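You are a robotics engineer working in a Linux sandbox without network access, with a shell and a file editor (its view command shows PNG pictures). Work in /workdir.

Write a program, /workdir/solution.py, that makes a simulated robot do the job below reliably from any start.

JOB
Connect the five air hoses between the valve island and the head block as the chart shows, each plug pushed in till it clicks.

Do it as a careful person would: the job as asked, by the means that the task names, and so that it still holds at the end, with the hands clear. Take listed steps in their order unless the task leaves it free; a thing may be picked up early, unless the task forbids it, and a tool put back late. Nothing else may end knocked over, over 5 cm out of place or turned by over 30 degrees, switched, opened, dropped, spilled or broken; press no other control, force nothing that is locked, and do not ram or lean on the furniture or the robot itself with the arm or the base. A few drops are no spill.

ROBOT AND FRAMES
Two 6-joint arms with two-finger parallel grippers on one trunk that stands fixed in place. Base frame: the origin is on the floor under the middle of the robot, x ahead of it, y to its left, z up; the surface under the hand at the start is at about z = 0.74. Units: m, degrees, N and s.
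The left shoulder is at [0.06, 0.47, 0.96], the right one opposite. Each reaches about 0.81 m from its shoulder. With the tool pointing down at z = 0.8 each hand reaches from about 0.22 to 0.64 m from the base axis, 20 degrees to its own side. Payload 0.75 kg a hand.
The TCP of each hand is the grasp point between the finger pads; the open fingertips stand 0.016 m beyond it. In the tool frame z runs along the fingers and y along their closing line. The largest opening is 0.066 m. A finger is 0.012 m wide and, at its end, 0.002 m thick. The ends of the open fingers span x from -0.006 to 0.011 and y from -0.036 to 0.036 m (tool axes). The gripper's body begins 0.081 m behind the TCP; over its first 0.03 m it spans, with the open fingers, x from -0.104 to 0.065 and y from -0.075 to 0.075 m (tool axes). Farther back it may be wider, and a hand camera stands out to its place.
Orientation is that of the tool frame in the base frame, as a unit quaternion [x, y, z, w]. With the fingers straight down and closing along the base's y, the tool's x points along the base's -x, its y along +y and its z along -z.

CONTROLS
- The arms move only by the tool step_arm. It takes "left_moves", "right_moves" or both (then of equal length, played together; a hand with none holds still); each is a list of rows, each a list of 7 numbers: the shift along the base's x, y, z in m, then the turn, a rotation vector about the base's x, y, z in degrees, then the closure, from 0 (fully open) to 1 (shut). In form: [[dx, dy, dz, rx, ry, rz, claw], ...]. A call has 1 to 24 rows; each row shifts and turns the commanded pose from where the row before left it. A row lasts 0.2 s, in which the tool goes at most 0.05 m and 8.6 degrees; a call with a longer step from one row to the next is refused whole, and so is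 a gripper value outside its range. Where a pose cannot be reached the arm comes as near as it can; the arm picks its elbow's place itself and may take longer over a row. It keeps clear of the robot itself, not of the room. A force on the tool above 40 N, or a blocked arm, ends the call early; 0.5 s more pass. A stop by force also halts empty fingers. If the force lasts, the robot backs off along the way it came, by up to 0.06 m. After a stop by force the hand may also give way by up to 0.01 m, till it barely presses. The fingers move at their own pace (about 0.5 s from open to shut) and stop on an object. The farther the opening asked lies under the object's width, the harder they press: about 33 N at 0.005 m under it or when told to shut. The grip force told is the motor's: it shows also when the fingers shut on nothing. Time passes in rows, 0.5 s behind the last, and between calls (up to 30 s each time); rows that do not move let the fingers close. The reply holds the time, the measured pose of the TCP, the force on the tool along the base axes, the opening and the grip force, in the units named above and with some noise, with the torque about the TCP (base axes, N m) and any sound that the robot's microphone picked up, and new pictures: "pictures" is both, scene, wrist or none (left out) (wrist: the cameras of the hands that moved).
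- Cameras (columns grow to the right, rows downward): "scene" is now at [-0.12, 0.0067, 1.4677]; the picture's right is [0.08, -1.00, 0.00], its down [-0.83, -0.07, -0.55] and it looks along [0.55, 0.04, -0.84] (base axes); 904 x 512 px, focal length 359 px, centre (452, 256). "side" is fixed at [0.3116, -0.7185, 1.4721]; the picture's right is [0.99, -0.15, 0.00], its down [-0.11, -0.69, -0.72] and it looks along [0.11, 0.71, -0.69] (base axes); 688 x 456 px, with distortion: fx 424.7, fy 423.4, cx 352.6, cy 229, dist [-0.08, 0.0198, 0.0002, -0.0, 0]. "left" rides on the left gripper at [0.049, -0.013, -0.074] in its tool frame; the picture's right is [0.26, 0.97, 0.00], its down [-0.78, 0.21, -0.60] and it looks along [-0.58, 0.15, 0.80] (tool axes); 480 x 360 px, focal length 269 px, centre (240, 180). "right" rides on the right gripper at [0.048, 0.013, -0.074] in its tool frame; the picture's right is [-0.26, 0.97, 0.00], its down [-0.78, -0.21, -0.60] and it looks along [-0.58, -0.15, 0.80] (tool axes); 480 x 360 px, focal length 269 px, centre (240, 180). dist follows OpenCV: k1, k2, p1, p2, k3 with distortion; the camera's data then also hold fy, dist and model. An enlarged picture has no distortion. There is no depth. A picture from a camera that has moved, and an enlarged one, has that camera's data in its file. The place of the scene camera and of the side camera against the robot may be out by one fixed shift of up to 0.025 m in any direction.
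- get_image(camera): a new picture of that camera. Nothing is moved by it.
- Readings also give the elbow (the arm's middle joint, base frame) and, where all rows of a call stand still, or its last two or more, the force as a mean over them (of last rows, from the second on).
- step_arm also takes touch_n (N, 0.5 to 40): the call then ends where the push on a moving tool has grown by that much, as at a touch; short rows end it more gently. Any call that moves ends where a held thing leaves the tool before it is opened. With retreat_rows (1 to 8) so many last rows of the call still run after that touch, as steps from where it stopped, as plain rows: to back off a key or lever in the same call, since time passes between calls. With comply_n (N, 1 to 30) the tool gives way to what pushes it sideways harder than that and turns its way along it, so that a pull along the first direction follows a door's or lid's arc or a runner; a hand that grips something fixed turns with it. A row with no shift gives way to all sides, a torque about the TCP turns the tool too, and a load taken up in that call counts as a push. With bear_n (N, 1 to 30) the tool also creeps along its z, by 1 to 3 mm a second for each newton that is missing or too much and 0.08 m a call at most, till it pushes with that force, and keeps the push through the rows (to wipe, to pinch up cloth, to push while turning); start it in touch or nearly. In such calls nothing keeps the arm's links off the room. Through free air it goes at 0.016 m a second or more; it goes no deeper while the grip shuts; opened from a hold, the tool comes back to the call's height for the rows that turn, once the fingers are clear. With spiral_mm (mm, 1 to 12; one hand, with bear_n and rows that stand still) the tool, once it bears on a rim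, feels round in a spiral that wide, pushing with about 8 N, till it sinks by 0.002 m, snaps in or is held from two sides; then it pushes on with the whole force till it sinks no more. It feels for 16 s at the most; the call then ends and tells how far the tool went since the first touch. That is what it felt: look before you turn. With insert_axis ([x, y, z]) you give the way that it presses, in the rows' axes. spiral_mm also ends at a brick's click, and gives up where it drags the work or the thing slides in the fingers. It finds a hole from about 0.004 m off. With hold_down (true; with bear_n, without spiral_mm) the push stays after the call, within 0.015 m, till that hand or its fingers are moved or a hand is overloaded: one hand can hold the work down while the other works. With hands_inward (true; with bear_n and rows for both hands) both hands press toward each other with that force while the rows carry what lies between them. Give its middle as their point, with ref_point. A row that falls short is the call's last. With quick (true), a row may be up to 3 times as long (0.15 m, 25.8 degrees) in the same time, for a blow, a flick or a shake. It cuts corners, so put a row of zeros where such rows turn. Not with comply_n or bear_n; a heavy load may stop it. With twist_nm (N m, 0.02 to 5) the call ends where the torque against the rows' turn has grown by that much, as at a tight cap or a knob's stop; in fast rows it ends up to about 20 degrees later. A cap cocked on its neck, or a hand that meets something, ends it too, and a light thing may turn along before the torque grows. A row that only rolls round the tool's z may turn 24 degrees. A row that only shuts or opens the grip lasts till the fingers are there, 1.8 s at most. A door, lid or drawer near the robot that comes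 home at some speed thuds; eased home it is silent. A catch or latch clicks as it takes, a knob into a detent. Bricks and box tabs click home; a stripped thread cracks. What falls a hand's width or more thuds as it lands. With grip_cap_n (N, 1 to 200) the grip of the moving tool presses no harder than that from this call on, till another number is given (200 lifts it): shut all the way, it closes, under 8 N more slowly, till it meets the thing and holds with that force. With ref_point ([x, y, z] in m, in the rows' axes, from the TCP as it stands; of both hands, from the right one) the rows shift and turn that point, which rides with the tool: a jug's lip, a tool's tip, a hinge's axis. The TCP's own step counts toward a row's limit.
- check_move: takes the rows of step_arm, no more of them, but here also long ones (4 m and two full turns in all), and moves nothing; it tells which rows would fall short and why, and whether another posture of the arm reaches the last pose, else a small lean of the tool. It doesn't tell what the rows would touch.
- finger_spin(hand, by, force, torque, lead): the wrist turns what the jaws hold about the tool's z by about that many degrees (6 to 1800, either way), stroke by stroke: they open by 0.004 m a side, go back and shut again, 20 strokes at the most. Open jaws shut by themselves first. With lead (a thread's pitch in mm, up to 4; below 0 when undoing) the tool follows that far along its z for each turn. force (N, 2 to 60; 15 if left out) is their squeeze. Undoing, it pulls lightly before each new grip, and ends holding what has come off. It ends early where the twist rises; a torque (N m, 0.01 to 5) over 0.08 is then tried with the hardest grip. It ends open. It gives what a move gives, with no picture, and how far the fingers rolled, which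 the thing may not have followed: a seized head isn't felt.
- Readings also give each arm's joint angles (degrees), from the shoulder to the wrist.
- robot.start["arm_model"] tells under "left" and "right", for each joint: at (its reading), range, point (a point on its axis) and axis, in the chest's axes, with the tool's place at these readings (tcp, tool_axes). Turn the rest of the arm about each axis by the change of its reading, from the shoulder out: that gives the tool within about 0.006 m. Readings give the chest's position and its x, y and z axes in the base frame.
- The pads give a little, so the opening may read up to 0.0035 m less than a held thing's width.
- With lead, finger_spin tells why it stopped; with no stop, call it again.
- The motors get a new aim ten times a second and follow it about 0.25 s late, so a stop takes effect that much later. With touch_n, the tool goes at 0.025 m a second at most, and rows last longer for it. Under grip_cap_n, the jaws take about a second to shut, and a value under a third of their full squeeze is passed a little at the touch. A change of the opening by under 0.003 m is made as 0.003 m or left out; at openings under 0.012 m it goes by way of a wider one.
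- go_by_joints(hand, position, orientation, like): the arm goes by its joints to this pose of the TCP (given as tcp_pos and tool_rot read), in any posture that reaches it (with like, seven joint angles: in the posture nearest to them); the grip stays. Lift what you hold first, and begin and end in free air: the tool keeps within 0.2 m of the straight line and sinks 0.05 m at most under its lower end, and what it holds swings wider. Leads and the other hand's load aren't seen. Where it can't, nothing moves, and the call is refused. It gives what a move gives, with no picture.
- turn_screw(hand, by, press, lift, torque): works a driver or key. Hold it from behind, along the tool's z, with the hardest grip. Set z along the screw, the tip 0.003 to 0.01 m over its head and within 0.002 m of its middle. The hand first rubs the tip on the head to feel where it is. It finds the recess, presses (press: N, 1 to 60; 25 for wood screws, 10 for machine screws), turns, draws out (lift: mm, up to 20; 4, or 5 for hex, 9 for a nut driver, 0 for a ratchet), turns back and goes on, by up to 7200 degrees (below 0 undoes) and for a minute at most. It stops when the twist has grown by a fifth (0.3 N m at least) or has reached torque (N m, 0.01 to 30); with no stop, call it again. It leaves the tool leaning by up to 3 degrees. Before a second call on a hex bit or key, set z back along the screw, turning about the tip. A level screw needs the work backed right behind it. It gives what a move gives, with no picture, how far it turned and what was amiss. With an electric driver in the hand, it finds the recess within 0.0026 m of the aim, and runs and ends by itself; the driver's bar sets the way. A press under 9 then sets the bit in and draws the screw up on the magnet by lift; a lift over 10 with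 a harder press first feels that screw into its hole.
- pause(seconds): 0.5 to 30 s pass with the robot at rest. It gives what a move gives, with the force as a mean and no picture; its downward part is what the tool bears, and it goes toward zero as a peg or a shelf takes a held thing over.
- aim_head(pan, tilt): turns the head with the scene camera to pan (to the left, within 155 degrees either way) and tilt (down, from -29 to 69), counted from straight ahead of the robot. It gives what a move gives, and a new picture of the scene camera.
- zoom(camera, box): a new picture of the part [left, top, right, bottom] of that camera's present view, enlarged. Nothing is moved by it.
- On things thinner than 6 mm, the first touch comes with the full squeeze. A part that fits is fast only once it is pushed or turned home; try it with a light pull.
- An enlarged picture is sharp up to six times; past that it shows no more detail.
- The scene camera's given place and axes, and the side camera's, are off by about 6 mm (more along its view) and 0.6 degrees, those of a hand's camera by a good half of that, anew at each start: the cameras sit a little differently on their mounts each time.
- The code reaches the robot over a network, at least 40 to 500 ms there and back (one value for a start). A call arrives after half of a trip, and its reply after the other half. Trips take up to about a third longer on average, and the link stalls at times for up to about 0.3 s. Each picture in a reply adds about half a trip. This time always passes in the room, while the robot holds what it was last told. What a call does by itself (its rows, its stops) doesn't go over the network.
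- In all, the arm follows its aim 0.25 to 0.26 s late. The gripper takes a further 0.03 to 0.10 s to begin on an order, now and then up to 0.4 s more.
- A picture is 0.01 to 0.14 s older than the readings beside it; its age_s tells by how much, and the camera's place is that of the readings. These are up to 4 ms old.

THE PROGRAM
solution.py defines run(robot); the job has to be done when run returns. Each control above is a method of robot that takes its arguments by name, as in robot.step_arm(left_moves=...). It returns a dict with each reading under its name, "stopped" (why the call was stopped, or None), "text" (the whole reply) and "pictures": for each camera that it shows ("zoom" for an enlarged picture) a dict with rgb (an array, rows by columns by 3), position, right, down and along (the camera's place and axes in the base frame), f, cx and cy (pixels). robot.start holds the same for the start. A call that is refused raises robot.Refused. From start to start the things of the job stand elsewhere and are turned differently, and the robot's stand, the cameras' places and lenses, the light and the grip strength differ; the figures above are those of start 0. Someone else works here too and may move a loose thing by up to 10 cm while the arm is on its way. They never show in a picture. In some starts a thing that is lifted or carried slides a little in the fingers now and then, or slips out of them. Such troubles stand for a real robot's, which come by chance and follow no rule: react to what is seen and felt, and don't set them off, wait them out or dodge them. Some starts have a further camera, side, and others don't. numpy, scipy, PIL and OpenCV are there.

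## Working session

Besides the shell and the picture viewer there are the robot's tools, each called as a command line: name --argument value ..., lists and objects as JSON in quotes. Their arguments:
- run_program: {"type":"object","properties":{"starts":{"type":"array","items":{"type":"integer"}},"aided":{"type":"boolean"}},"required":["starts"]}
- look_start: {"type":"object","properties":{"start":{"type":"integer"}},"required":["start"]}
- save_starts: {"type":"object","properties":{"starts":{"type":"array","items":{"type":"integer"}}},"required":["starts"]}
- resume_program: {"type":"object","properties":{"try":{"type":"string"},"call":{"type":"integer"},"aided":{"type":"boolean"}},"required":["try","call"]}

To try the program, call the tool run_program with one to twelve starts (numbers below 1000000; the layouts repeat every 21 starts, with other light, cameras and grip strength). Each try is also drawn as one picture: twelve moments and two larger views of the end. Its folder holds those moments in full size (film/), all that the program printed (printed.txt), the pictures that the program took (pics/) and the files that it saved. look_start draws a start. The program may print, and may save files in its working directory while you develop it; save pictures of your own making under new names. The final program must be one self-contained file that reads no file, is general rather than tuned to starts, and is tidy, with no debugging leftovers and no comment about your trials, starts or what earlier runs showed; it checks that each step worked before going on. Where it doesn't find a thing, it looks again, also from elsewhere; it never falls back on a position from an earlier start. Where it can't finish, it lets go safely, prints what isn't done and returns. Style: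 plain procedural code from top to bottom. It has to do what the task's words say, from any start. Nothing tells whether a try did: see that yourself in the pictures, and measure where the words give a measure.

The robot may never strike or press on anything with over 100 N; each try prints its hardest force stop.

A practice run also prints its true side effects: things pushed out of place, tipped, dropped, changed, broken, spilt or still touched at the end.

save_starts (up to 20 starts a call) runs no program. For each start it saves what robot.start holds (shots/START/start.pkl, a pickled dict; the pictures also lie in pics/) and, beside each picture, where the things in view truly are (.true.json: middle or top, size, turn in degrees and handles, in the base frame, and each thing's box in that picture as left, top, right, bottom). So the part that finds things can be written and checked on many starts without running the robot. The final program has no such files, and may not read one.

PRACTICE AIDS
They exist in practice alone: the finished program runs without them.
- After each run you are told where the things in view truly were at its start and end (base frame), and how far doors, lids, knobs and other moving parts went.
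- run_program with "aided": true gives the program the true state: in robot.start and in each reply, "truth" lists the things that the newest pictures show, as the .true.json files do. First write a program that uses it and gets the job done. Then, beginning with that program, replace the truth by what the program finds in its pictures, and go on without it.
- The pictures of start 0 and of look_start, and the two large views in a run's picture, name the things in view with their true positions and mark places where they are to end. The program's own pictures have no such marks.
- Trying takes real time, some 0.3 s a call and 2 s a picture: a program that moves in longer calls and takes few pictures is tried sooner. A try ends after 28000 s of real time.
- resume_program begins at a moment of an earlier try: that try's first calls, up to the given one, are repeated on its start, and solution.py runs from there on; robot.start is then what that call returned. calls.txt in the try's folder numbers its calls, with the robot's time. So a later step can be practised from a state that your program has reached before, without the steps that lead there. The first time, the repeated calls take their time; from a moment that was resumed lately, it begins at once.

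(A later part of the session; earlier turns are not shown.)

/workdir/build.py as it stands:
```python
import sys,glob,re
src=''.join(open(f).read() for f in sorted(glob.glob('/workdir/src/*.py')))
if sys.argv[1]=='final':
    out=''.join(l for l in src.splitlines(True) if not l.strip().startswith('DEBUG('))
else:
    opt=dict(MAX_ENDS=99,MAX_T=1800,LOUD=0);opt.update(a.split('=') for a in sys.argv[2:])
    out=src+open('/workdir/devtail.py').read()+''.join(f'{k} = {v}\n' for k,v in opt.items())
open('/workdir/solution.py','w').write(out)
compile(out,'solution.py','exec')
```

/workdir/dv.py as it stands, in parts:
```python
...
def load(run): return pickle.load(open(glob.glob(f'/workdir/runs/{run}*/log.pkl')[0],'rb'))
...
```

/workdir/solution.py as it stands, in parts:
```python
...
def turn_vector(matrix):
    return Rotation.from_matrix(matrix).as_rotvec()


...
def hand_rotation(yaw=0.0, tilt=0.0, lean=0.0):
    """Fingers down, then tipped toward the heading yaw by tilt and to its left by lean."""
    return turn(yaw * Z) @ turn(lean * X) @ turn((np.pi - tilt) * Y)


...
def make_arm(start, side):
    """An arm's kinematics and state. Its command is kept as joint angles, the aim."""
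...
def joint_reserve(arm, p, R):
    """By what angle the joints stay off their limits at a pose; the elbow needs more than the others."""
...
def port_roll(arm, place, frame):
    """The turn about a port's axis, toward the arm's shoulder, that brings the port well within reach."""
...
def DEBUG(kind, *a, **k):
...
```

run_program --starts '[110,111,112,113,114,115,116,117,118,119,120,121]' --aided false

```text
start 110: the program ran to its end; ended at 1302 s after 738 calls; force stops 0; side effects: none; picture: runs/021_start110/film.png
truly, at the start (base frame, m): red hose middle [0.34, 0.01, 0.743]; red plug middle [0.335, 0.267, 0.747], turned 0.0 degrees; red plug middle [0.34, -0.247, 0.747], turned 1.0 degrees; blue hose middle [0.495, 0.017, 0.743]; blue plug middle [0.517, 0.273, 0.747], turned -5.0 degrees; blue plug middle [0.475, -0.24, 0.747], turned -5.0 degrees; yellow hose middle [0.309, -0.126, 0.743]; yellow plug middle [0.311, 0.131, 0.747], turned 0.0 degrees; yellow plug middle [0.307, -0.383, 0.747], turned 0.0 degrees; green hose middle [0.455, -0.108, 0.743]; green plug middle [0.495, 0.146, 0.747], turned -9.0 degrees; green plug middle [0.415, -0.362, 0.747], turned -9.0 degrees; black hose middle [0.255, -0.05, 0.743]; black plug middle [0.287, 0.205, 0.747], turned -8.0 degrees; black plug middle [0.22, -0.304, 0.747], turned -8.0 degrees; splitter cube middle [0.505, -0.39, 0.752], turned -90.0 degrees
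truly, at the end (base frame, m): red hose middle [0.406, 0.025, 0.76]; red plug middle [0.52, 0.176, 0.78], turned -90.0 degrees; red plug middle [0.52, -0.11, 0.78], turned 90.0 degrees; blue hose middle [0.405, 0.046, 0.759]; blue plug middle [0.52, 0.134, 0.78], turned -90.0 degrees; blue plug middle [0.52, -0.068, 0.78], turned -91.0 degrees; yellow hose middle [0.412, -0.07, 0.763]; yellow plug middle [0.52, 0.092, 0.78], turned -90.0 degrees; yellow plug middle [0.52, -0.236, 0.78], turned 90.0 degrees; green hose middle [0.406, -0.021, 0.761]; green plug middle [0.52, 0.05, 0.78], turned -90.0 degrees; green plug middle [0.52, -0.152, 0.78], turned 90.0 degrees; black hose middle [0.408, -0.072, 0.761]; black plug middle [0.52, 0.008, 0.78], turned -90.0 degrees; black plug middle [0.52, -0.194, 0.78], turned 89.0 degrees; cube seat middle [0.505, -0.465, 0.753], turned -90.0 degrees
All five hoses are connected.
ends 10 t 1301.7 real 2553 cpu 244

start 111: the program ran to its end; ended at 1000 s after 631 calls; force stops 0; side effects: none; picture: runs/021_start111/film.png
truly, at the start (base frame, m): red hose middle [0.454, -0.148, 0.744]; red plug middle [0.512, 0.101, 0.747], turned -25.0 degrees; red plug middle [0.408, -0.401, 0.747], turned -9.0 degrees; blue hose middle [0.484, -0.041, 0.743]; blue plug middle [0.482, 0.216, 0.747], turned -1.0 degrees; blue plug middle [0.489, -0.298, 0.747], turned 1.0 degrees; yellow hose middle [0.264, -0.104, 0.743]; yellow plug middle [0.271, 0.153, 0.747], turned -2.0 degrees; yellow plug middle [0.257, -0.361, 0.747], turned -1.0 degrees; green hose middle [0.395, -0.036, 0.743]; green plug middle [0.408, 0.221, 0.747], turned -3.0 degrees; green plug middle [0.381, -0.293, 0.747], turned -3.0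 degrees; black hose middle [0.296, 0.02, 0.743]; black plug middle [0.309, 0.276, 0.747], turned -4.0 degrees; black plug middle [0.307, -0.236, 0.747], turned 12.0 degrees; splitter cube middle [0.505, -0.39, 0.752], turned -90.0 degrees
truly, at the end (base frame, m): red hose middle [0.422, 0.0, 0.76]; red plug middle [0.52, 0.176, 0.78], turned -90.0 degrees; red plug middle [0.52, -0.11, 0.78], turned 89.0 degrees; blue hose middle [0.395, 0.024, 0.757]; blue plug middle [0.52, 0.134, 0.78], turned -90.0 degrees; blue plug middle [0.52, -0.068, 0.78], turned 91.0 degrees; yellow hose middle [0.415, -0.068, 0.761]; yellow plug middle [0.52, 0.092, 0.78], turned -90.0 degrees; yellow plug middle [0.52, -0.236, 0.78], turned 91.0 degrees; green hose middle [0.398, -0.031, 0.762]; green plug middle [0.52, 0.05, 0.78], turned -90.0 degrees; green plug middle [0.52, -0.152, 0.78], turned -89.0 degrees; black hose middle [0.399, -0.062, 0.763]; black plug middle [0.52, 0.008, 0.78], turned -91.0 degrees; black plug middle [0.52, -0.194, 0.78], turned -89.0 degrees; cube seat middle [0.505, -0.465, 0.753], turned -90.0 degrees
All five hoses are connected.
ends 10 t 1000.2 real 1987 cpu 190

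start 112: the program ran to its end; ended at 1268 s after 719 calls; force stops 0; side effects: none; picture: runs/021_start112/film.png
truly, at the start (base frame, m): red hose middle [0.349, -0.112, 0.746]; red plug middle [0.34, 0.142, 0.747], turned 175.0 degrees; red plug middle [0.408, -0.361, 0.747], turned 17.0 degrees; blue hose middle [0.456, -0.005, 0.744]; blue plug middle [0.435, 0.251, 0.747], turned 3.0 degrees; blue plug middle [0.488, -0.26, 0.747], turned 3.0 degrees; yellow hose middle [0.295, 0.034, 0.743]; yellow plug middle [0.325, 0.289, 0.747], turned -7.0 degrees; yellow plug middle [0.266, -0.221, 0.747], turned -7.0 degrees; green hose middle [0.458, -0.058, 0.743]; green plug middle [0.473, 0.196, 0.747], turned 0.0 degrees; green plug middle [0.434, -0.312, 0.747], turned -1.0 degrees; black hose middle [0.398, -0.129, 0.743]; black plug middle [0.461, 0.119, 0.747], turned -24.0 degrees; black plug middle [0.341, -0.38, 0.747], turned -10.0 degrees
truly, at the end (base frame, m): red hose middle [0.406, 0.018, 0.762]; red plug middle [0.52, 0.176, 0.78], turned -91.0 degrees; red plug middle [0.52, -0.11, 0.78], turned 90.0 degrees; blue hose middle [0.402, 0.02, 0.766]; blue plug middle [0.52, 0.134, 0.78], turned -89.0 degrees; blue plug middle [0.52, -0.068, 0.78], turned 90.0 degrees; yellow hose middle [0.412, -0.071, 0.765]; yellow plug middle [0.52, 0.092, 0.78], turned -91.0 degrees; yellow plug middle [0.52, -0.236, 0.78], turned 90.0 degrees; green hose middle [0.408, -0.058, 0.759]; green plug middle [0.52, 0.05, 0.78], turned 90.0 degrees; green plug middle [0.52, -0.152, 0.78], turned -90.0 degrees; black hose middle [0.406, -0.066, 0.764]; black plug middle [0.52, 0.008, 0.78], turned -91.0 degrees; black plug middle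 [0.52, -0.194, 0.78], turned 90.0 degrees; cube seat middle [0.505, -0.465, 0.753], turned -90.0 degrees
All five hoses are connected.
ends 10 t 1267.9 real 2425 cpu 249

start 113: the program ran to its end; ended at 1345 s after 686 calls; force stops 0; side effects: none; picture: runs/021_start113/film.png
truly, at the start (base frame, m): red hose middle [0.334, -0.103, 0.743]; red plug middle [0.317, 0.153, 0.747], turned 3.0 degrees; red plug middle [0.347, -0.36, 0.747], turned 3.0 degrees; blue hose middle [0.508, -0.011, 0.743]; blue plug middle [0.523, 0.245, 0.747], turned -3.0 degrees; blue plug middle [0.495, -0.268, 0.747], turned -3.0 degrees; yellow hose middle [0.241, -0.048, 0.743]; yellow plug middle [0.24, 0.209, 0.747], turned 0.0 degrees; yellow plug middle [0.241, -0.305, 0.747], turned 0.0 degrees; green hose middle [0.395, -0.047, 0.743]; green plug middle [0.391, 0.21, 0.747], turned 1.0 degrees; green plug middle [0.398, -0.304, 0.747], turned 1.0 degrees; black hose middle [0.286, -0.034, 0.743]; black plug middle [0.288, 0.223, 0.747], turned -1.0 degrees; black plug middle [0.28, -0.291, 0.747], turned -1.0 degrees; splitter cube middle [0.505, -0.39, 0.752], turned -90.0 degrees
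truly, at the end (base frame, m): red hose middle [0.406, 0.028, 0.759]; red plug middle [0.52, 0.176, 0.78], turned -90.0 degrees; red plug middle [0.52, -0.11, 0.78], turned 89.0 degrees; blue hose middle [0.398, 0.019, 0.76]; blue plug middle [0.52, 0.134, 0.78], turned 92.0 degrees; blue plug middle [0.52, -0.068, 0.78], turned 90.0 degrees; yellow hose middle [0.415, -0.069, 0.758]; yellow plug middle [0.52, 0.092, 0.78], turned -89.0 degrees; yellow plug middle [0.52, -0.236, 0.78], turned 90.0 degrees; green hose middle [0.396, -0.042, 0.758]; green plug middle [0.52, 0.05, 0.78], turned -89.0 degrees; green plug middle [0.52, -0.152, 0.78], turned -90.0 degrees; black hose middle [0.398, -0.071, 0.76]; black plug middle [0.52, 0.008, 0.78], turned -90.0 degrees; black plug middle [0.52, -0.194, 0.78], turned -90.0 degrees; cube seat middle [0.505, -0.465, 0.753], turned -90.0 degrees
All five hoses are connected.
ends 10 t 1344.7 real 2405 cpu 219

start 114: the program ran to its end; ended at 1207 s after 658 calls; force stops 1, the hardest at 40 N; side effects: none; picture: runs/021_start114/film.png
truly, at the start (base frame, m): red hose middle [0.342, -0.022, 0.743]; red plug middle [0.344, 0.235, 0.747], turned -1.0 degrees; red plug middle [0.335, -0.279, 0.747], turned -1.0 degrees; blue hose middle [0.479, -0.042, 0.743]; blue plug middle [0.498, 0.214, 0.747], turned -4.0 degrees; blue plug middle [0.463, -0.298, 0.747], turned -4.0 degrees; yellow hose middle [0.229, -0.1, 0.743]; yellow plug middle [0.218, 0.156, 0.747], turned 3.0 degrees; yellow plug middle [0.24, -0.357, 0.747], turned 3.0 degrees; green hose middle [0.408, 0.032, 0.743]; green plug middle [0.428, 0.288, 0.747], turned -5.0 degrees; green plug middle [0.387, -0.224, 0.747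], turned -5.0 degrees; black hose middle [0.289, 0.034, 0.743]; black plug middle [0.304, 0.29, 0.747], turned -4.0 degrees; black plug middle [0.268, -0.222, 0.747], turned -4.0 degrees; splitter cube middle [0.505, -0.39, 0.752], turned -90.0 degrees
truly, at the end (base frame, m): red hose middle [0.413, 0.014, 0.764]; red plug middle [0.52, 0.176, 0.78], turned -90.0 degrees; red plug middle [0.52, -0.11, 0.78], turned 90.0 degrees; blue hose middle [0.395, 0.028, 0.757]; blue plug middle [0.52, 0.134, 0.78], turned -90.0 degrees; blue plug middle [0.52, -0.068, 0.78], turned 90.0 degrees; yellow hose middle [0.414, -0.062, 0.764]; yellow plug middle [0.52, 0.092, 0.78], turned -90.0 degrees; yellow plug middle [0.52, -0.236, 0.78], turned -90.0 degrees; green hose middle [0.396, -0.041, 0.757]; green plug middle [0.52, 0.05, 0.78], turned -90.0 degrees; green plug middle [0.52, -0.152, 0.78], turned -90.0 degrees; black hose middle [0.404, -0.062, 0.764]; black plug middle [0.52, 0.008, 0.78], turned -91.0 degrees; black plug middle [0.52, -0.194, 0.78], turned -91.0 degrees; cube seat middle [0.505, -0.465, 0.753], turned -90.0 degrees
All five hoses are connected.
ends 10 t 1206.9 real 2343 cpu 213

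start 115: the program ran to its end; ended at 1378 s after 745 calls; force stops 0; side effects: none; picture: runs/021_start115/film.png
truly, at the start (base frame, m): red hose middle [0.381, -0.08, 0.746]; red plug middle [0.347, 0.173, 0.747], turned 178.0 degrees; red plug middle [0.438, -0.331, 0.747], turned 10.0 degrees; blue hose middle [0.489, 0.015, 0.743]; blue plug middle [0.482, 0.272, 0.747], turned 2.0 degrees; blue plug middle [0.498, -0.242, 0.747], turned 2.0 degrees; yellow hose middle [0.224, 0.064, 0.743]; yellow plug middle [0.228, 0.321, 0.747], turned -1.0 degrees; yellow plug middle [0.22, -0.192, 0.747], turned -1.0 degrees; green hose middle [0.415, -0.036, 0.743]; green plug middle [0.473, 0.21, 0.747], turned -8.0 degrees; green plug middle [0.356, -0.282, 0.747], turned -4.0 degrees; black hose middle [0.387, 0.03, 0.744]; black plug middle [0.426, 0.282, 0.747], turned 1.0 degrees; black plug middle [0.324, -0.219, 0.747], turned -10.0 degrees; splitter cube middle [0.505, -0.34, 0.752], turned -90.0 degrees
truly, at the end (base frame, m): red hose middle [0.414, 0.067, 0.762]; red plug middle [0.52, 0.226, 0.78], turned 90.0 degrees; red plug middle [0.52, -0.06, 0.78], turned 90.0 degrees; blue hose middle [0.415, 0.047, 0.762]; blue plug middle [0.52, 0.184, 0.78], turned 89.0 degrees; blue plug middle [0.52, -0.018, 0.78], turned 90.0 degrees; yellow hose middle [0.419, -0.03, 0.758]; yellow plug middle [0.52, 0.142, 0.78], turned -90.0 degrees; yellow plug middle [0.52, -0.186, 0.78], turned 88.0 degrees; green hose middle [0.409, -0.001, 0.761]; green plug middle [0.52, 0.1, 0.78], turned -90.0 degrees; green plug middle [0.52, -0.102, 0.78], turned 90.0 degrees; black hose middle [0.417, 0.003, 0.762]; black plug middle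 [0.52, 0.058, 0.78], turned -92.0 degrees; black plug middle [0.52, -0.144, 0.78], turned -90.0 degrees; cube seat middle [0.505, -0.415, 0.753], turned -90.0 degrees
All five hoses are connected.
ends 10 t 1377.4 real 2593 cpu 248

start 116: the program ran to its end; ended at 1452 s after 683 calls; force stops 0; side effects: none; picture: runs/021_start116/film.png
truly, at the start (base frame, m): red hose middle [0.33, -0.104, 0.744]; red plug middle [0.361, 0.149, 0.747], turned -23.0 degrees; red plug middle [0.321, -0.361, 0.747], turned -2.0 degrees; blue hose middle [0.486, -0.055, 0.743]; blue plug middle [0.491, 0.202, 0.747], turned -1.0 degrees; blue plug middle [0.484, -0.312, 0.747], turned -1.0 degrees; yellow hose middle [0.249, -0.137, 0.743]; yellow plug middle [0.22, 0.118, 0.747], turned 6.0 degrees; yellow plug middle [0.277, -0.392, 0.747], turned 6.0 degrees; green hose middle [0.392, -0.104, 0.743]; green plug middle [0.406, 0.153, 0.747], turned -3.0 degrees; green plug middle [0.377, -0.361, 0.747], turned -3.0 degrees; black hose middle [0.343, 0.003, 0.743]; black plug middle [0.325, 0.26, 0.747], turned 1.0 degrees; black plug middle [0.357, -0.253, 0.747], turned 3.0 degrees
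truly, at the end (base frame, m): red hose middle [0.41, 0.011, 0.766]; red plug middle [0.52, 0.176, 0.78], turned -90.0 degrees; red plug middle [0.52, -0.11, 0.78], turned 89.0 degrees; blue hose middle [0.397, 0.034, 0.759]; blue plug middle [0.52, 0.134, 0.78], turned -90.0 degrees; blue plug middle [0.52, -0.068, 0.78], turned 90.0 degrees; yellow hose middle [0.413, -0.062, 0.767]; yellow plug middle [0.52, 0.092, 0.78], turned -90.0 degrees; yellow plug middle [0.52, -0.236, 0.78], turned 90.0 degrees; green hose middle [0.397, -0.052, 0.758]; green plug middle [0.52, 0.05, 0.78], turned -91.0 degrees; green plug middle [0.52, -0.152, 0.78], turned 90.0 degrees; black hose middle [0.405, -0.064, 0.766]; black plug middle [0.52, 0.008, 0.78], turned -90.0 degrees; black plug middle [0.52, -0.194, 0.78], turned -89.0 degrees; cube seat middle [0.505, -0.465, 0.753], turned -90.0 degrees
All five hoses are connected.
ends 10 t 1452.2 real 2534 cpu 221

start 117: the program ran to its end; ended at 1359 s after 685 calls; force stops 0; side effects: none; picture: runs/021_start117/film.png
truly, at the start (base frame, m): red hose middle [0.374, -0.125, 0.744]; red plug middle [0.303, 0.119, 0.747], turned 26.0 degrees; red plug middle [0.41, -0.38, 0.747], turned 7.0 degrees; blue hose middle [0.502, 0.021, 0.743]; blue plug middle [0.518, 0.277, 0.747], turned -3.0 degrees; blue plug middle [0.489, -0.236, 0.747], turned -3.0 degrees; yellow hose middle [0.243, -0.1, 0.743]; yellow plug middle [0.264, 0.156, 0.747], turned -5.0 degrees; yellow plug middle [0.221, -0.356, 0.747], turned -5.0 degrees; green hose middle [0.474, -0.041, 0.743]; green plug middle [0.47, 0.216, 0.747], turned 1.0 degrees; green plug middle [0.478, -0.298, 0.747], turned 1.0 degrees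; black hose middle [0.338, -0.024, 0.743]; black plug middle [0.357, 0.233, 0.747], turned -4.0 degrees; black plug middle [0.314, -0.279, 0.747], turned -5.0 degrees; splitter cube middle [0.505, -0.39, 0.752], turned -90.0 degrees
truly, at the end (base frame, m): red hose middle [0.413, 0.01, 0.761]; red plug middle [0.52, 0.176, 0.78], turned -90.0 degrees; red plug middle [0.52, -0.11, 0.78], turned 90.0 degrees; blue hose middle [0.415, -0.008, 0.76]; blue plug middle [0.52, 0.134, 0.78], turned -90.0 degrees; blue plug middle [0.52, -0.068, 0.78], turned 88.0 degrees; yellow hose middle [0.414, -0.069, 0.76]; yellow plug middle [0.52, 0.092, 0.78], turned -90.0 degrees; yellow plug middle [0.52, -0.236, 0.78], turned 91.0 degrees; green hose middle [0.413, -0.047, 0.757]; green plug middle [0.52, 0.05, 0.78], turned -91.0 degrees; green plug middle [0.52, -0.152, 0.78], turned -89.0 degrees; black hose middle [0.405, -0.056, 0.76]; black plug middle [0.52, 0.008, 0.78], turned -90.0 degrees; black plug middle [0.52, -0.194, 0.78], turned -91.0 degrees; cube seat middle [0.505, -0.465, 0.753], turned -90.0 degrees
All five hoses are connected.
ends 10 t 1358.9 real 2368 cpu 224

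start 118: the program ran to its end; ended at 1149 s after 678 calls; force stops 0; side effects: none; picture: runs/021_start118/film.png
truly, at the start (base frame, m): red hose middle [0.342, -0.003, 0.743]; red plug middle [0.337, 0.254, 0.747], turned 1.0 degrees; red plug middle [0.343, -0.26, 0.747], turned 1.0 degrees; blue hose middle [0.501, -0.016, 0.743]; blue plug middle [0.531, 0.239, 0.747], turned -6.0 degrees; blue plug middle [0.474, -0.272, 0.747], turned -6.0 degrees; yellow hose middle [0.221, 0.023, 0.743]; yellow plug middle [0.221, 0.28, 0.747], turned 0.0 degrees; yellow plug middle [0.222, -0.234, 0.747], turned 0.0 degrees; green hose middle [0.445, -0.126, 0.743]; green plug middle [0.45, 0.131, 0.747], turned -1.0 degrees; green plug middle [0.439, -0.383, 0.747], turned -1.0 degrees; black hose middle [0.422, -0.022, 0.743]; black plug middle [0.43, 0.235, 0.747], turned -2.0 degrees; black plug middle [0.41, -0.279, 0.747], turned -2.0 degrees; splitter cube middle [0.505, -0.39, 0.752], turned -90.0 degrees
truly, at the end (base frame, m): red hose middle [0.404, 0.032, 0.762]; red plug middle [0.52, 0.176, 0.78], turned -90.0 degrees; red plug middle [0.52, -0.11, 0.78], turned 90.0 degrees; blue hose middle [0.399, 0.005, 0.759]; blue plug middle [0.52, 0.134, 0.78], turned -89.0 degrees; blue plug middle [0.52, -0.067, 0.78], turned 89.0 degrees; yellow hose middle [0.411, -0.071, 0.77]; yellow plug middle [0.52, 0.092, 0.78], turned -90.0 degrees; yellow plug middle [0.52, -0.236, 0.78], turned -90.0 degrees; green hose middle [0.394, -0.053, 0.76]; green plug middle [0.52, 0.05, 0.78], turned -90.0 degrees; green plug middle [0.52, -0.152, 0.78], turned 89.0 degrees; black hose middle [0.414, -0.052, 0.759]; black plug middle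 [0.52, 0.008, 0.78], turned -90.0 degrees; black plug middle [0.52, -0.194, 0.78], turned -90.0 degrees; cube seat middle [0.505, -0.465, 0.753], turned -90.0 degrees
All five hoses are connected.
ends 10 t 1148.6 real 2144 cpu 216

start 119: the program ran to its end; ended at 1204 s after 692 calls; force stops 0; side effects: none; picture: runs/021_start119/film.png
truly, at the start (base frame, m): red hose middle [0.354, -0.094, 0.746]; red plug middle [0.331, 0.161, 0.747], turned 0.0 degrees; red plug middle [0.402, -0.346, 0.747], turned -167.0 degrees; blue hose middle [0.484, 0.003, 0.743]; blue plug middle [0.495, 0.259, 0.747], turned -2.0 degrees; blue plug middle [0.476, -0.254, 0.747], turned -2.0 degrees; yellow hose middle [0.215, 0.012, 0.743]; yellow plug middle [0.215, 0.269, 0.747], turned 0.0 degrees; yellow plug middle [0.214, -0.245, 0.747], turned 0.0 degrees; green hose middle [0.429, -0.109, 0.743]; green plug middle [0.465, 0.145, 0.747], turned -9.0 degrees; green plug middle [0.363, -0.356, 0.747], turned -22.0 degrees; black hose middle [0.354, -0.022, 0.743]; black plug middle [0.353, 0.235, 0.747], turned 2.0 degrees; black plug middle [0.362, -0.279, 0.747], turned 2.0 degrees; splitter cube middle [0.505, -0.39, 0.752], turned -90.0 degrees
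truly, at the end (base frame, m): red hose middle [0.415, 0.002, 0.767]; red plug middle [0.52, 0.176, 0.78], turned 91.0 degrees; red plug middle [0.52, -0.11, 0.78], turned -90.0 degrees; blue hose middle [0.395, 0.022, 0.758]; blue plug middle [0.52, 0.134, 0.78], turned -89.0 degrees; blue plug middle [0.52, -0.068, 0.78], turned 90.0 degrees; yellow hose middle [0.417, -0.064, 0.766]; yellow plug middle [0.52, 0.092, 0.78], turned -91.0 degrees; yellow plug middle [0.52, -0.236, 0.78], turned 89.0 degrees; green hose middle [0.395, -0.032, 0.76]; green plug middle [0.52, 0.05, 0.78], turned -90.0 degrees; green plug middle [0.52, -0.152, 0.78], turned 91.0 degrees; black hose middle [0.405, -0.056, 0.762]; black plug middle [0.52, 0.008, 0.78], turned -90.0 degrees; black plug middle [0.52, -0.194, 0.78], turned -90.0 degrees; cube seat middle [0.505, -0.465, 0.753], turned -90.0 degrees
All five hoses are connected.
ends 10 t 1204.1 real 2214 cpu 217

start 120: the program ran to its end; ended at 1335 s after 725 calls; force stops 0; side effects: none; picture: runs/021_start120/film.png
truly, at the start (base frame, m): red hose middle [0.346, 0.003, 0.743]; red plug middle [0.341, 0.26, 0.747], turned 1.0 degrees; red plug middle [0.347, -0.254, 0.747], turned 1.0 degrees; blue hose middle [0.473, 0.01, 0.743]; blue plug middle [0.502, 0.265, 0.747], turned -6.0 degrees; blue plug middle [0.448, -0.246, 0.747], turned -6.0 degrees; yellow hose middle [0.283, -0.089, 0.743]; yellow plug middle [0.236, 0.163, 0.747], turned 11.0 degrees; yellow plug middle [0.334, -0.341, 0.747], turned 10.0 degrees; green hose middle [0.424, -0.067, 0.743]; green plug middle [0.462, 0.187, 0.747], turned -9.0 degrees; green plug middle [0.385, -0.321, 0.747], turned -9.0 degrees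; black hose middle [0.281, 0.055, 0.744]; black plug middle [0.248, 0.309, 0.747], turned 6.0 degrees; black plug middle [0.29, -0.2, 0.747], turned -9.0 degrees
truly, at the end (base frame, m): red hose middle [0.408, 0.078, 0.765]; red plug middle [0.52, 0.226, 0.78], turned -91.0 degrees; red plug middle [0.52, -0.06, 0.78], turned 89.0 degrees; blue hose middle [0.422, 0.044, 0.76]; blue plug middle [0.52, 0.184, 0.78], turned 89.0 degrees; blue plug middle [0.52, -0.018, 0.78], turned 83.0 degrees; yellow hose middle [0.412, -0.019, 0.766]; yellow plug middle [0.52, 0.142, 0.78], turned -92.0 degrees; yellow plug middle [0.52, -0.186, 0.78], turned 90.0 degrees; green hose middle [0.394, 0.007, 0.757]; green plug middle [0.52, 0.1, 0.78], turned -89.0 degrees; green plug middle [0.52, -0.102, 0.78], turned 89.0 degrees; black hose middle [0.395, -0.032, 0.762]; black plug middle [0.52, 0.058, 0.78], turned -90.0 degrees; black plug middle [0.52, -0.144, 0.78], turned 88.0 degrees; cube seat middle [0.505, -0.415, 0.753], turned -90.0 degrees
All five hoses are connected.
ends 10 t 1335.3 real 2316 cpu 230

start 121: the program ran to its end; ended at 1124 s after 652 calls; force stops 0; side effects: none; picture: runs/021_start121/film.png
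truly, at the start (base frame, m): red hose middle [0.338, 0.031, 0.743]; red plug middle [0.329, 0.288, 0.747], turned 2.0 degrees; red plug middle [0.344, -0.226, 0.747], turned 2.0 degrees; blue hose middle [0.481, 0.044, 0.743]; blue plug middle [0.508, 0.3, 0.747], turned -6.0 degrees; blue plug middle [0.456, -0.212, 0.747], turned -6.0 degrees; yellow hose middle [0.242, 0.061, 0.743]; yellow plug middle [0.241, 0.318, 0.747], turned 0.0 degrees; yellow plug middle [0.242, -0.196, 0.747], turned 0.0 degrees; green hose middle [0.401, -0.013, 0.743]; green plug middle [0.407, 0.244, 0.747], turned -1.0 degrees; green plug middle [0.395, -0.27, 0.747], turned -1.0 degrees; black hose middle [0.32, -0.06, 0.743]; black plug middle [0.311, 0.197, 0.747], turned 2.0 degrees; black plug middle [0.325, -0.317, 0.747], turned 2.0 degrees; splitter cube middle [0.505, -0.34, 0.752], turned -90.0 degrees
truly, at the end (base frame, m): red hose middle [0.404, 0.08, 0.765]; red plug middle [0.52, 0.226, 0.78], turned -91.0 degrees; red plug middle [0.52, -0.06, 0.78], turned 90.0 degrees; blue hose middle [0.396, 0.071, 0.759]; blue plug middle [0.52, 0.184, 0.78], turned -90.0 degrees; blue plug middle [0.52, -0.018, 0.78], turned 91.0 degrees; yellow hose middle [0.413, -0.02, 0.762]; yellow plug middle [0.52, 0.142, 0.78], turned -90.0 degrees; yellow plug middle [0.52, -0.186, 0.78], turned 91.0 degrees; green hose middle [0.395, 0.0, 0.76]; green plug middle [0.52, 0.1, 0.78], turned -90.0 degrees; green plug middle [0.52, -0.102, 0.78], turned 88.0 degrees; black hose middle [0.394, -0.039, 0.76]; black plug middle [0.52, 0.058, 0.78], turned -90.0 degrees; black plug middle [0.52, -0.144, 0.78], turned 89.0 degrees; cube seat middle [0.505, -0.415, 0.753], turned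 -90.0 degrees
All five hoses are connected.
ends 10 t 1123.6 real 2098 cpu 196
```

```bash
cd /workdir; for s in $(seq 110 121); do f=runs/021_start$s/trace.txt; echo == $s rounds $(grep -c " ends " $f) laydown $(grep -c "lay down" $f) $(grep AGAIN $f | awk '{printf "%s:%s%s ", substr($4,1,1), $5, ($6=="True"?"":"!")}'); grep -h "HEARD\|DRAG\|STOP\|FAR" $f | cut -c1-130; done; grep -B6 -A2 STOP runs/021_start114/trace.txt | cut -c1-120; grep -h " mount " runs/02[01]_start*/trace.txt | awk '{print $NF}' | sort -n | head -8
```

```text
== 110 rounds 16 laydown 4 l:0.4 l:0.3 l:0.4 l:0.2 l:0.3 r:0.3 r:0.3 r:0.7 r:0.2 r:0.3
  65  104.3 STOP stopped in row 3 (left hand): the held thing left the tool; the commanded pose is now the measured one [0.473 0.1
  86  148.2 STOP stopped in row 3 (left hand): the held thing left the tool; the commanded pose is now the measured one [0.475 0.1
== 111 rounds 12 laydown 2 l:-0.8 l:0.3 l:0.5 l:-0.1 l:0.0 r:0.3 r:0.0 r:-0.2 r:0.5 r:-0.2
== 112 rounds 15 laydown 5 l:0.5 l:0.8 l:0.1 l:0.2 l:-0.1 r:0.3 r:0.4 r:0.5 r:0.5 r:1.3
== 113 rounds 14 laydown 4 l:0.1 l:-0.0 l:0.3 l:-0.0 l:0.2 r:0.5 r:0.5 r:0.5 r:0.4 r:0.6
== 114 rounds 13 laydown 3 l:0.0 l:0.4 l:0.7 l:0.6 l:0.4 r:0.4 r:0.6 r:0.3 r:0.3 r:0.1
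 588 1093.3 STOP stopped in row 3 (left hand): the force on the tool passed its limit at 40 N (the readings are from after the sto
== 115 rounds 18 laydown 6 l:0.6 l:0.1 l:0.4 l:0.3 l:0.2 r:-0.0 r:0.6 r:0.3 r:0.2 r:0.8
 204  381.5 DRAG blue [ 0.493 -0.19   0.747] ('right', array([ 0.483, -0.157,  0.747]))
 555 1056.0 DRAG blue [ 0.433 -0.225  0.747] ('right', array([ 0.419, -0.172,  0.747]))
== 116 rounds 13 laydown 3 l:0.5 l:0.5 l:-0.0 l:0.9 l:0.3 r:0.5 r:0.1 r:0.3 r:0.3 r:0.2
== 117 rounds 14 laydown 4 l:0.3 l:0.5 l:0.2 l:0.5 l:0.2 r:0.3 r:-0.0 r:0.2 r:0.5 r:0.4
== 118 rounds 14 laydown 4 l:0.4 l:0.2 l:0.1 l:0.3 l:0.1 r:0.1 r:0.2 r:0.1 r:-0.2 r:-0.2
== 119 rounds 12 laydown 2 l:0.4 l:0.5 l:0.3 l:0.3 l:0.1 r:0.2 r:0.7 r:0.0 r:0.5 r:0.6
== 120 rounds 15 laydown 4 l:0.8 l:0.5 l:0.3 l:0.3 l:0.8 r:0.2 r:0.5 r:0.1 r:0.4 r:0.2
 426  808.9 DRAG yellow [0.229 0.165 0.747] ('left', array([0.227, 0.122, 0.747]))
== 121 rounds 12 laydown 2 l:-0.0 l:0.6 l:2.3 l:1.4 l:-0.1 l:0.6 r:1.3 r:0.6 r:-0.1 r:0.5 r:0.3
 576 1074.7   press 0 [14.233  0.494 -1.564] [2.4, -3.3, 0.3] 
 576 1074.7 AGAIN left 0.6 True
 584 1087.6  regrip [0.4 0.2 0.9] 0.0126
 585 1089.0   press 10 [13.824  1.319  0.583] [-21.6, 9.6, 1.5] 
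 586 1090.3   press 18 [14.181  1.285  0.627] [-20.4, 5.4, -0.7] 
 587 1091.8   press 22 [14.279  1.23   0.495] [-22.7, 10.6, -0.2] 
 588 1093.3 STOP stopped in row 3 (left hand): the force on the tool passed its limit at 40 N (the readings are from aft
 588 1093.3   press 25 [14.158  0.684  0.276] [2.2, -2.7, 3.9] 
 589 1094.7   press 0 [14.027  0.616  0.271] [-3.3, 3.9, -1.5] 
2.038890201598406
2.052908442914486
2.06370410323143
2.070765256881714
2.0739671513438225
2.090024657547474
2.114824131131172
2.1169425770640373
```

```bash
cd /workdir; python3 tr.py 021_start110 021_start112 021_start115 021_start120 2>&1 | grep -v " ok " | cut -c1-220 | head -90
```

```text
== 021_start110
52 t80 e10 g(greL 0.49,0.15 y90 0/0/-24). l1.04 l.91 w11.6 <STOP stopped in row 3 (left hand):>
73 t125 e10 g(greL 0.50,0.14 y78 0/10/-24).. l1.08 w11.6 <STOP stopped in row 3 (left hand):>
94 t169 e10 g(bluR 0.47,-0.24 y-90 10/22/12)... w13.3 h(1,16 t22) h(1,16 t23) LAY
129 t240 e10 g(greL 0.50,0.14 y72 0/10/-24)... w13.6 LAY
153 t289 e10 g(blaR 0.22,-0.31 y-96 0/0/-24)... w13.6 LAY
501 t906 e2 g(yelL 0.32,0.14 y72 0/22/0)... w12.9 h(4,10 t22) h(4,11 t17) LAY
== 021_start112
49 t66 e10 g(greL 0.47,0.20 y90 -10/22/-12)... w13.1 h(2,17 t24) LAY
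126 t218 e9 g(blaL 0.47,0.13 y54 0/22/-6). g(blaL 0.46,0.12 y78 0/22/-6)... w12.9 h(3,18 t29) LAY
159 t280 e9 g(greR 0.42,-0.28 y-78 0/22/0)... w12.8 h(3,12 t24) h(-0,13 t14) LAY
186 t327 e9 g(greR 0.49,-0.23 y-48 0/22/12).. g(greR 0.49,-0.22 y-50 20/22/12).. l.97 w13.1 h(3,12 t29) h(3,10 t25) h(3,11 t30) lined snap16 DONE
433 t775 e3 g(blaL 0.32,0.20 y102 0/22/0)... w12.8 h(4,16 t24) LAY
493 t890 e2 g(redL 0.35,0.12 y54 0/22/0)... w12.8 h(2,15 t13) LAY
554 t1007 e1 g(redL 0.30,0.13 y66 0/22/0)... w12.8 h(2,12 t23) h(2,12 t18) lined snap16 DONE A1.3
== 021_start115
52 t83 e10 g(greL 0.47,0.20 y90 -10/22/-12)... w13.2 h(2,18 t22) LAY
120 t219 e9 g(yelR 0.21,-0.20 y-102 0/10/-24)... w12.7 LAY
181 t329 e8 g(bluL 0.48,0.27 y90 -20/22/-12)... w12.7 LAY
202 t371 e8 g(bluR 0.49,-0.19 y-78 )
204 t381 e8 DRAG(blue 0.493 -0.19 0.747 'right',   0.483, -0.157, 0.747 ) w2.7 LAY
396 t742 e4 g(redR 0.41,-0.21 y-72 0/22/0)... w12.7 h(3,15 t23) h(3,15 t22) LAY
546 t1033 e1 g(bluR 0.43,-0.23 y-78 0/22/0).. C0.11
555 t1056 e1 DRAG(blue 0.433 -0.225 0.747 'right',   0.419, -0.172, 0.747 ) w3.2 LAY
== 021_start120
90 t150 e9 g(bluL 0.50,0.27 y84 180/22/0)... w12.9 LAY
111 t196 e9 g(blaL 0.23,0.32 y102 0/22/12)... w13.2 h(2,16 t21) LAY
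281 t531 e6 g(yelL 0.23,0.15 y102 10/22/12). C0.13
426 t808 e3 DRAG(yellow 0.229 0.165 0.747 'left',   0.227, 0.122, 0.747 ) w2.7 LAY
455 t860 e3 g(blaR 0.29,-0.18 y-96 0/22/0)... w12.7 h(2,16 t24) LAY
```

```bash
cd /workdir; python3 build.py final; cp solution.py final_021.py; cat > t26.py <<'E'
import pickle,glob,numpy as np,solution as S
st=pickle.load(open(sorted(glob.glob('shots/*/start.pkl'))[0],'rb'))
for side,ys in (('left',[0.326,0.276,0.176,0.008,-0.042,-0.092]),('right',[-0.336,-0.286,-0.236,-0.068,0.032,0.082])):
    a=S.make_arm(st,side)
    for y in ys:
        out=[]
        for dz in (0,0.012):
            place=np.array([0.532,y,0.78+dz]); roll=S.port_roll(a,place,np.eye(3))
            R=roll@S.hand_rotation(tilt=S.GRASP_TILT)
            out.append((round(np.degrees(S.turn_vector(roll)[0])),[round(np.degrees(S.joint_reserve(a,place+d,R)),1) for d in (np.array([-0.015,0,0.012]),np.array([-0.085,0,0.012]),np.array([-0.085,0,0.09]),np.array([-0.03,0,0.05]))]))
        print(side,y,out)
E
OMP_NUM_THREADS=1 python3 t26.py; python3 - <<'E'
import glob,json,collections
c=collections.Counter()
for d in sorted(glob.glob('/workdir/shots/*')):
    try:
        T=json.load(open(glob.glob(d+'/pics/*scene.true.json')[0]))
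    except Exception as e: continue
    T=T if isinstance(T,list) else T.get('things',T)
    print(d.split('/')[-1],[(t['name'],t.get('centre')) for t in T if 'plug' not in t['name'] and 'hose' not in t['name']][:2])
E
```

```text
left 0.326 [(0, [np.float64(20.7), np.float64(14.8), np.float64(19.7), np.float64(23.0)]), (0, [np.float64(22.4), np.float64(16.7), np.float64(19.9), np.float64(23.2)])]
left 0.276 [(0, [np.float64(24.7), np.float64(19.3), np.float64(21.5), np.float64(24.8)]), (0, [np.float64(25.6), np.float64(20.6), np.float64(21.7), np.float64(24.9)])]
left 0.176 [(0, [np.float64(20.5), np.float64(25.7), np.float64(24.7), np.float64(21.4)]), (0, [np.float64(20.5), np.float64(25.6), np.float64(24.5), np.float64(21.3)])]
left 0.008 [(-16, [np.float64(10.5), np.float64(16.8), np.float64(15.9), np.float64(11.8)]), (-16, [np.float64(10.4), np.float64(16.7), np.float64(15.6), np.float64(11.6)])]
left -0.042 [(-23, [np.float64(6.3), np.float64(13.8), np.float64(13.0), np.float64(8.1)]), (-23, [np.float64(6.3), np.float64(13.8), np.float64(12.7), np.float64(7.9)])]
left -0.092 [(-23, [np.float64(-57.3), np.float64(6.8), np.float64(5.4), np.float64(-57.3)]), (-23, [np.float64(-57.3), np.float64(6.7), np.float64(5.0), np.float64(-57.3)])]
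right -0.336 [(0, [np.float64(20.0), np.float64(14.0), np.float64(19.3), np.float64(22.7)]), (0, [np.float64(21.7), np.float64(15.8), np.float64(19.6), np.float64(22.8)])]
right -0.286 [(0, [np.float64(23.8), np.float64(18.3), np.float64(21.0), np.float64(24.3)]), (0, [np.float64(25.3), np.float64(20.1), np.float64(21.3), np.float64(24.5)])]
right -0.236 [(0, [np.float64(23.9), np.float64(22.3), np.float64(23.3), np.float64(24.8)]), (0, [np.float64(23.9), np.float64(22.4), np.float64(23.5), np.float64(24.7)])]
right -0.068 [(0, [np.float64(11.6), np.float64(17.6), np.float64(16.6), np.float64(12.7)]), (0, [np.float64(11.5), np.float64(17.6), np.float64(16.3), np.float64(12.5)])]
right 0.032 [(23, [np.float64(8.0), np.float64(15.0), np.float64(14.1), np.float64(9.6)]), (23, [np.float64(8.0), np.float64(14.9), np.float64(13.9), np.float64(9.4)])]
right 0.082 [(23, [np.float64(-57.3), np.float64(8.6), np.float64(7.4), np.float64(-57.3)]), (23, [np.float64(-57.3), np.float64(8.5), np.float64(7.1), np.float64(-57.3)])]
0 []
1 [('splitter cube', [0.505, -0.29, 0.752])]
10 [('splitter cube', [0.505, -0.34, 0.752])]
11 [('splitter cube', [0.505, -0.39, 0.752])]
12 [('splitter cube', [0.505, -0.39, 0.752])]
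13 []
14 [('splitter cube', [0.505, -0.39, 0.752])]
15 [('splitter cube', [0.505, -0.34, 0.752])]
16 [('splitter cube', [0.505, -0.34, 0.752])]
17 [('splitter cube', [0.505, -0.34, 0.752])]
18 [('splitter cube', [0.505, -0.39, 0.752])]
19 []
2 [('splitter cube', [0.505, -0.39, 0.752])]
3 [('splitter cube', [0.505, -0.39, 0.752])]
4 [('splitter cube', [0.505, -0.39, 0.752])]
5 [('splitter cube', [0.505, -0.39, 0.752])]
6 [('splitter cube', [0.505, -0.39, 0.752])]
7 [('splitter cube', [0.505, -0.39, 0.752])]
8 [('splitter cube', [0.505, -0.39, 0.752])]
9 [('splitter cube', [0.505, -0.39, 0.752])]
```

```bash
cd /workdir; grep -c "DEBUG\|pickle\|open(" solution.py; grep -n "print(" solution.py; cmp solution.py final_021.py && echo same
```

```text
0
1475:        print(f"The robot refused a call: {refusal}")
1480:        print("Not done: the chart or the ports could not be made out, so no hose is connected.")
1483:            print(f"Not done: the {colour} hose is not connected to the {block} block.")
1485:        print("All five hoses are connected.")
same
```

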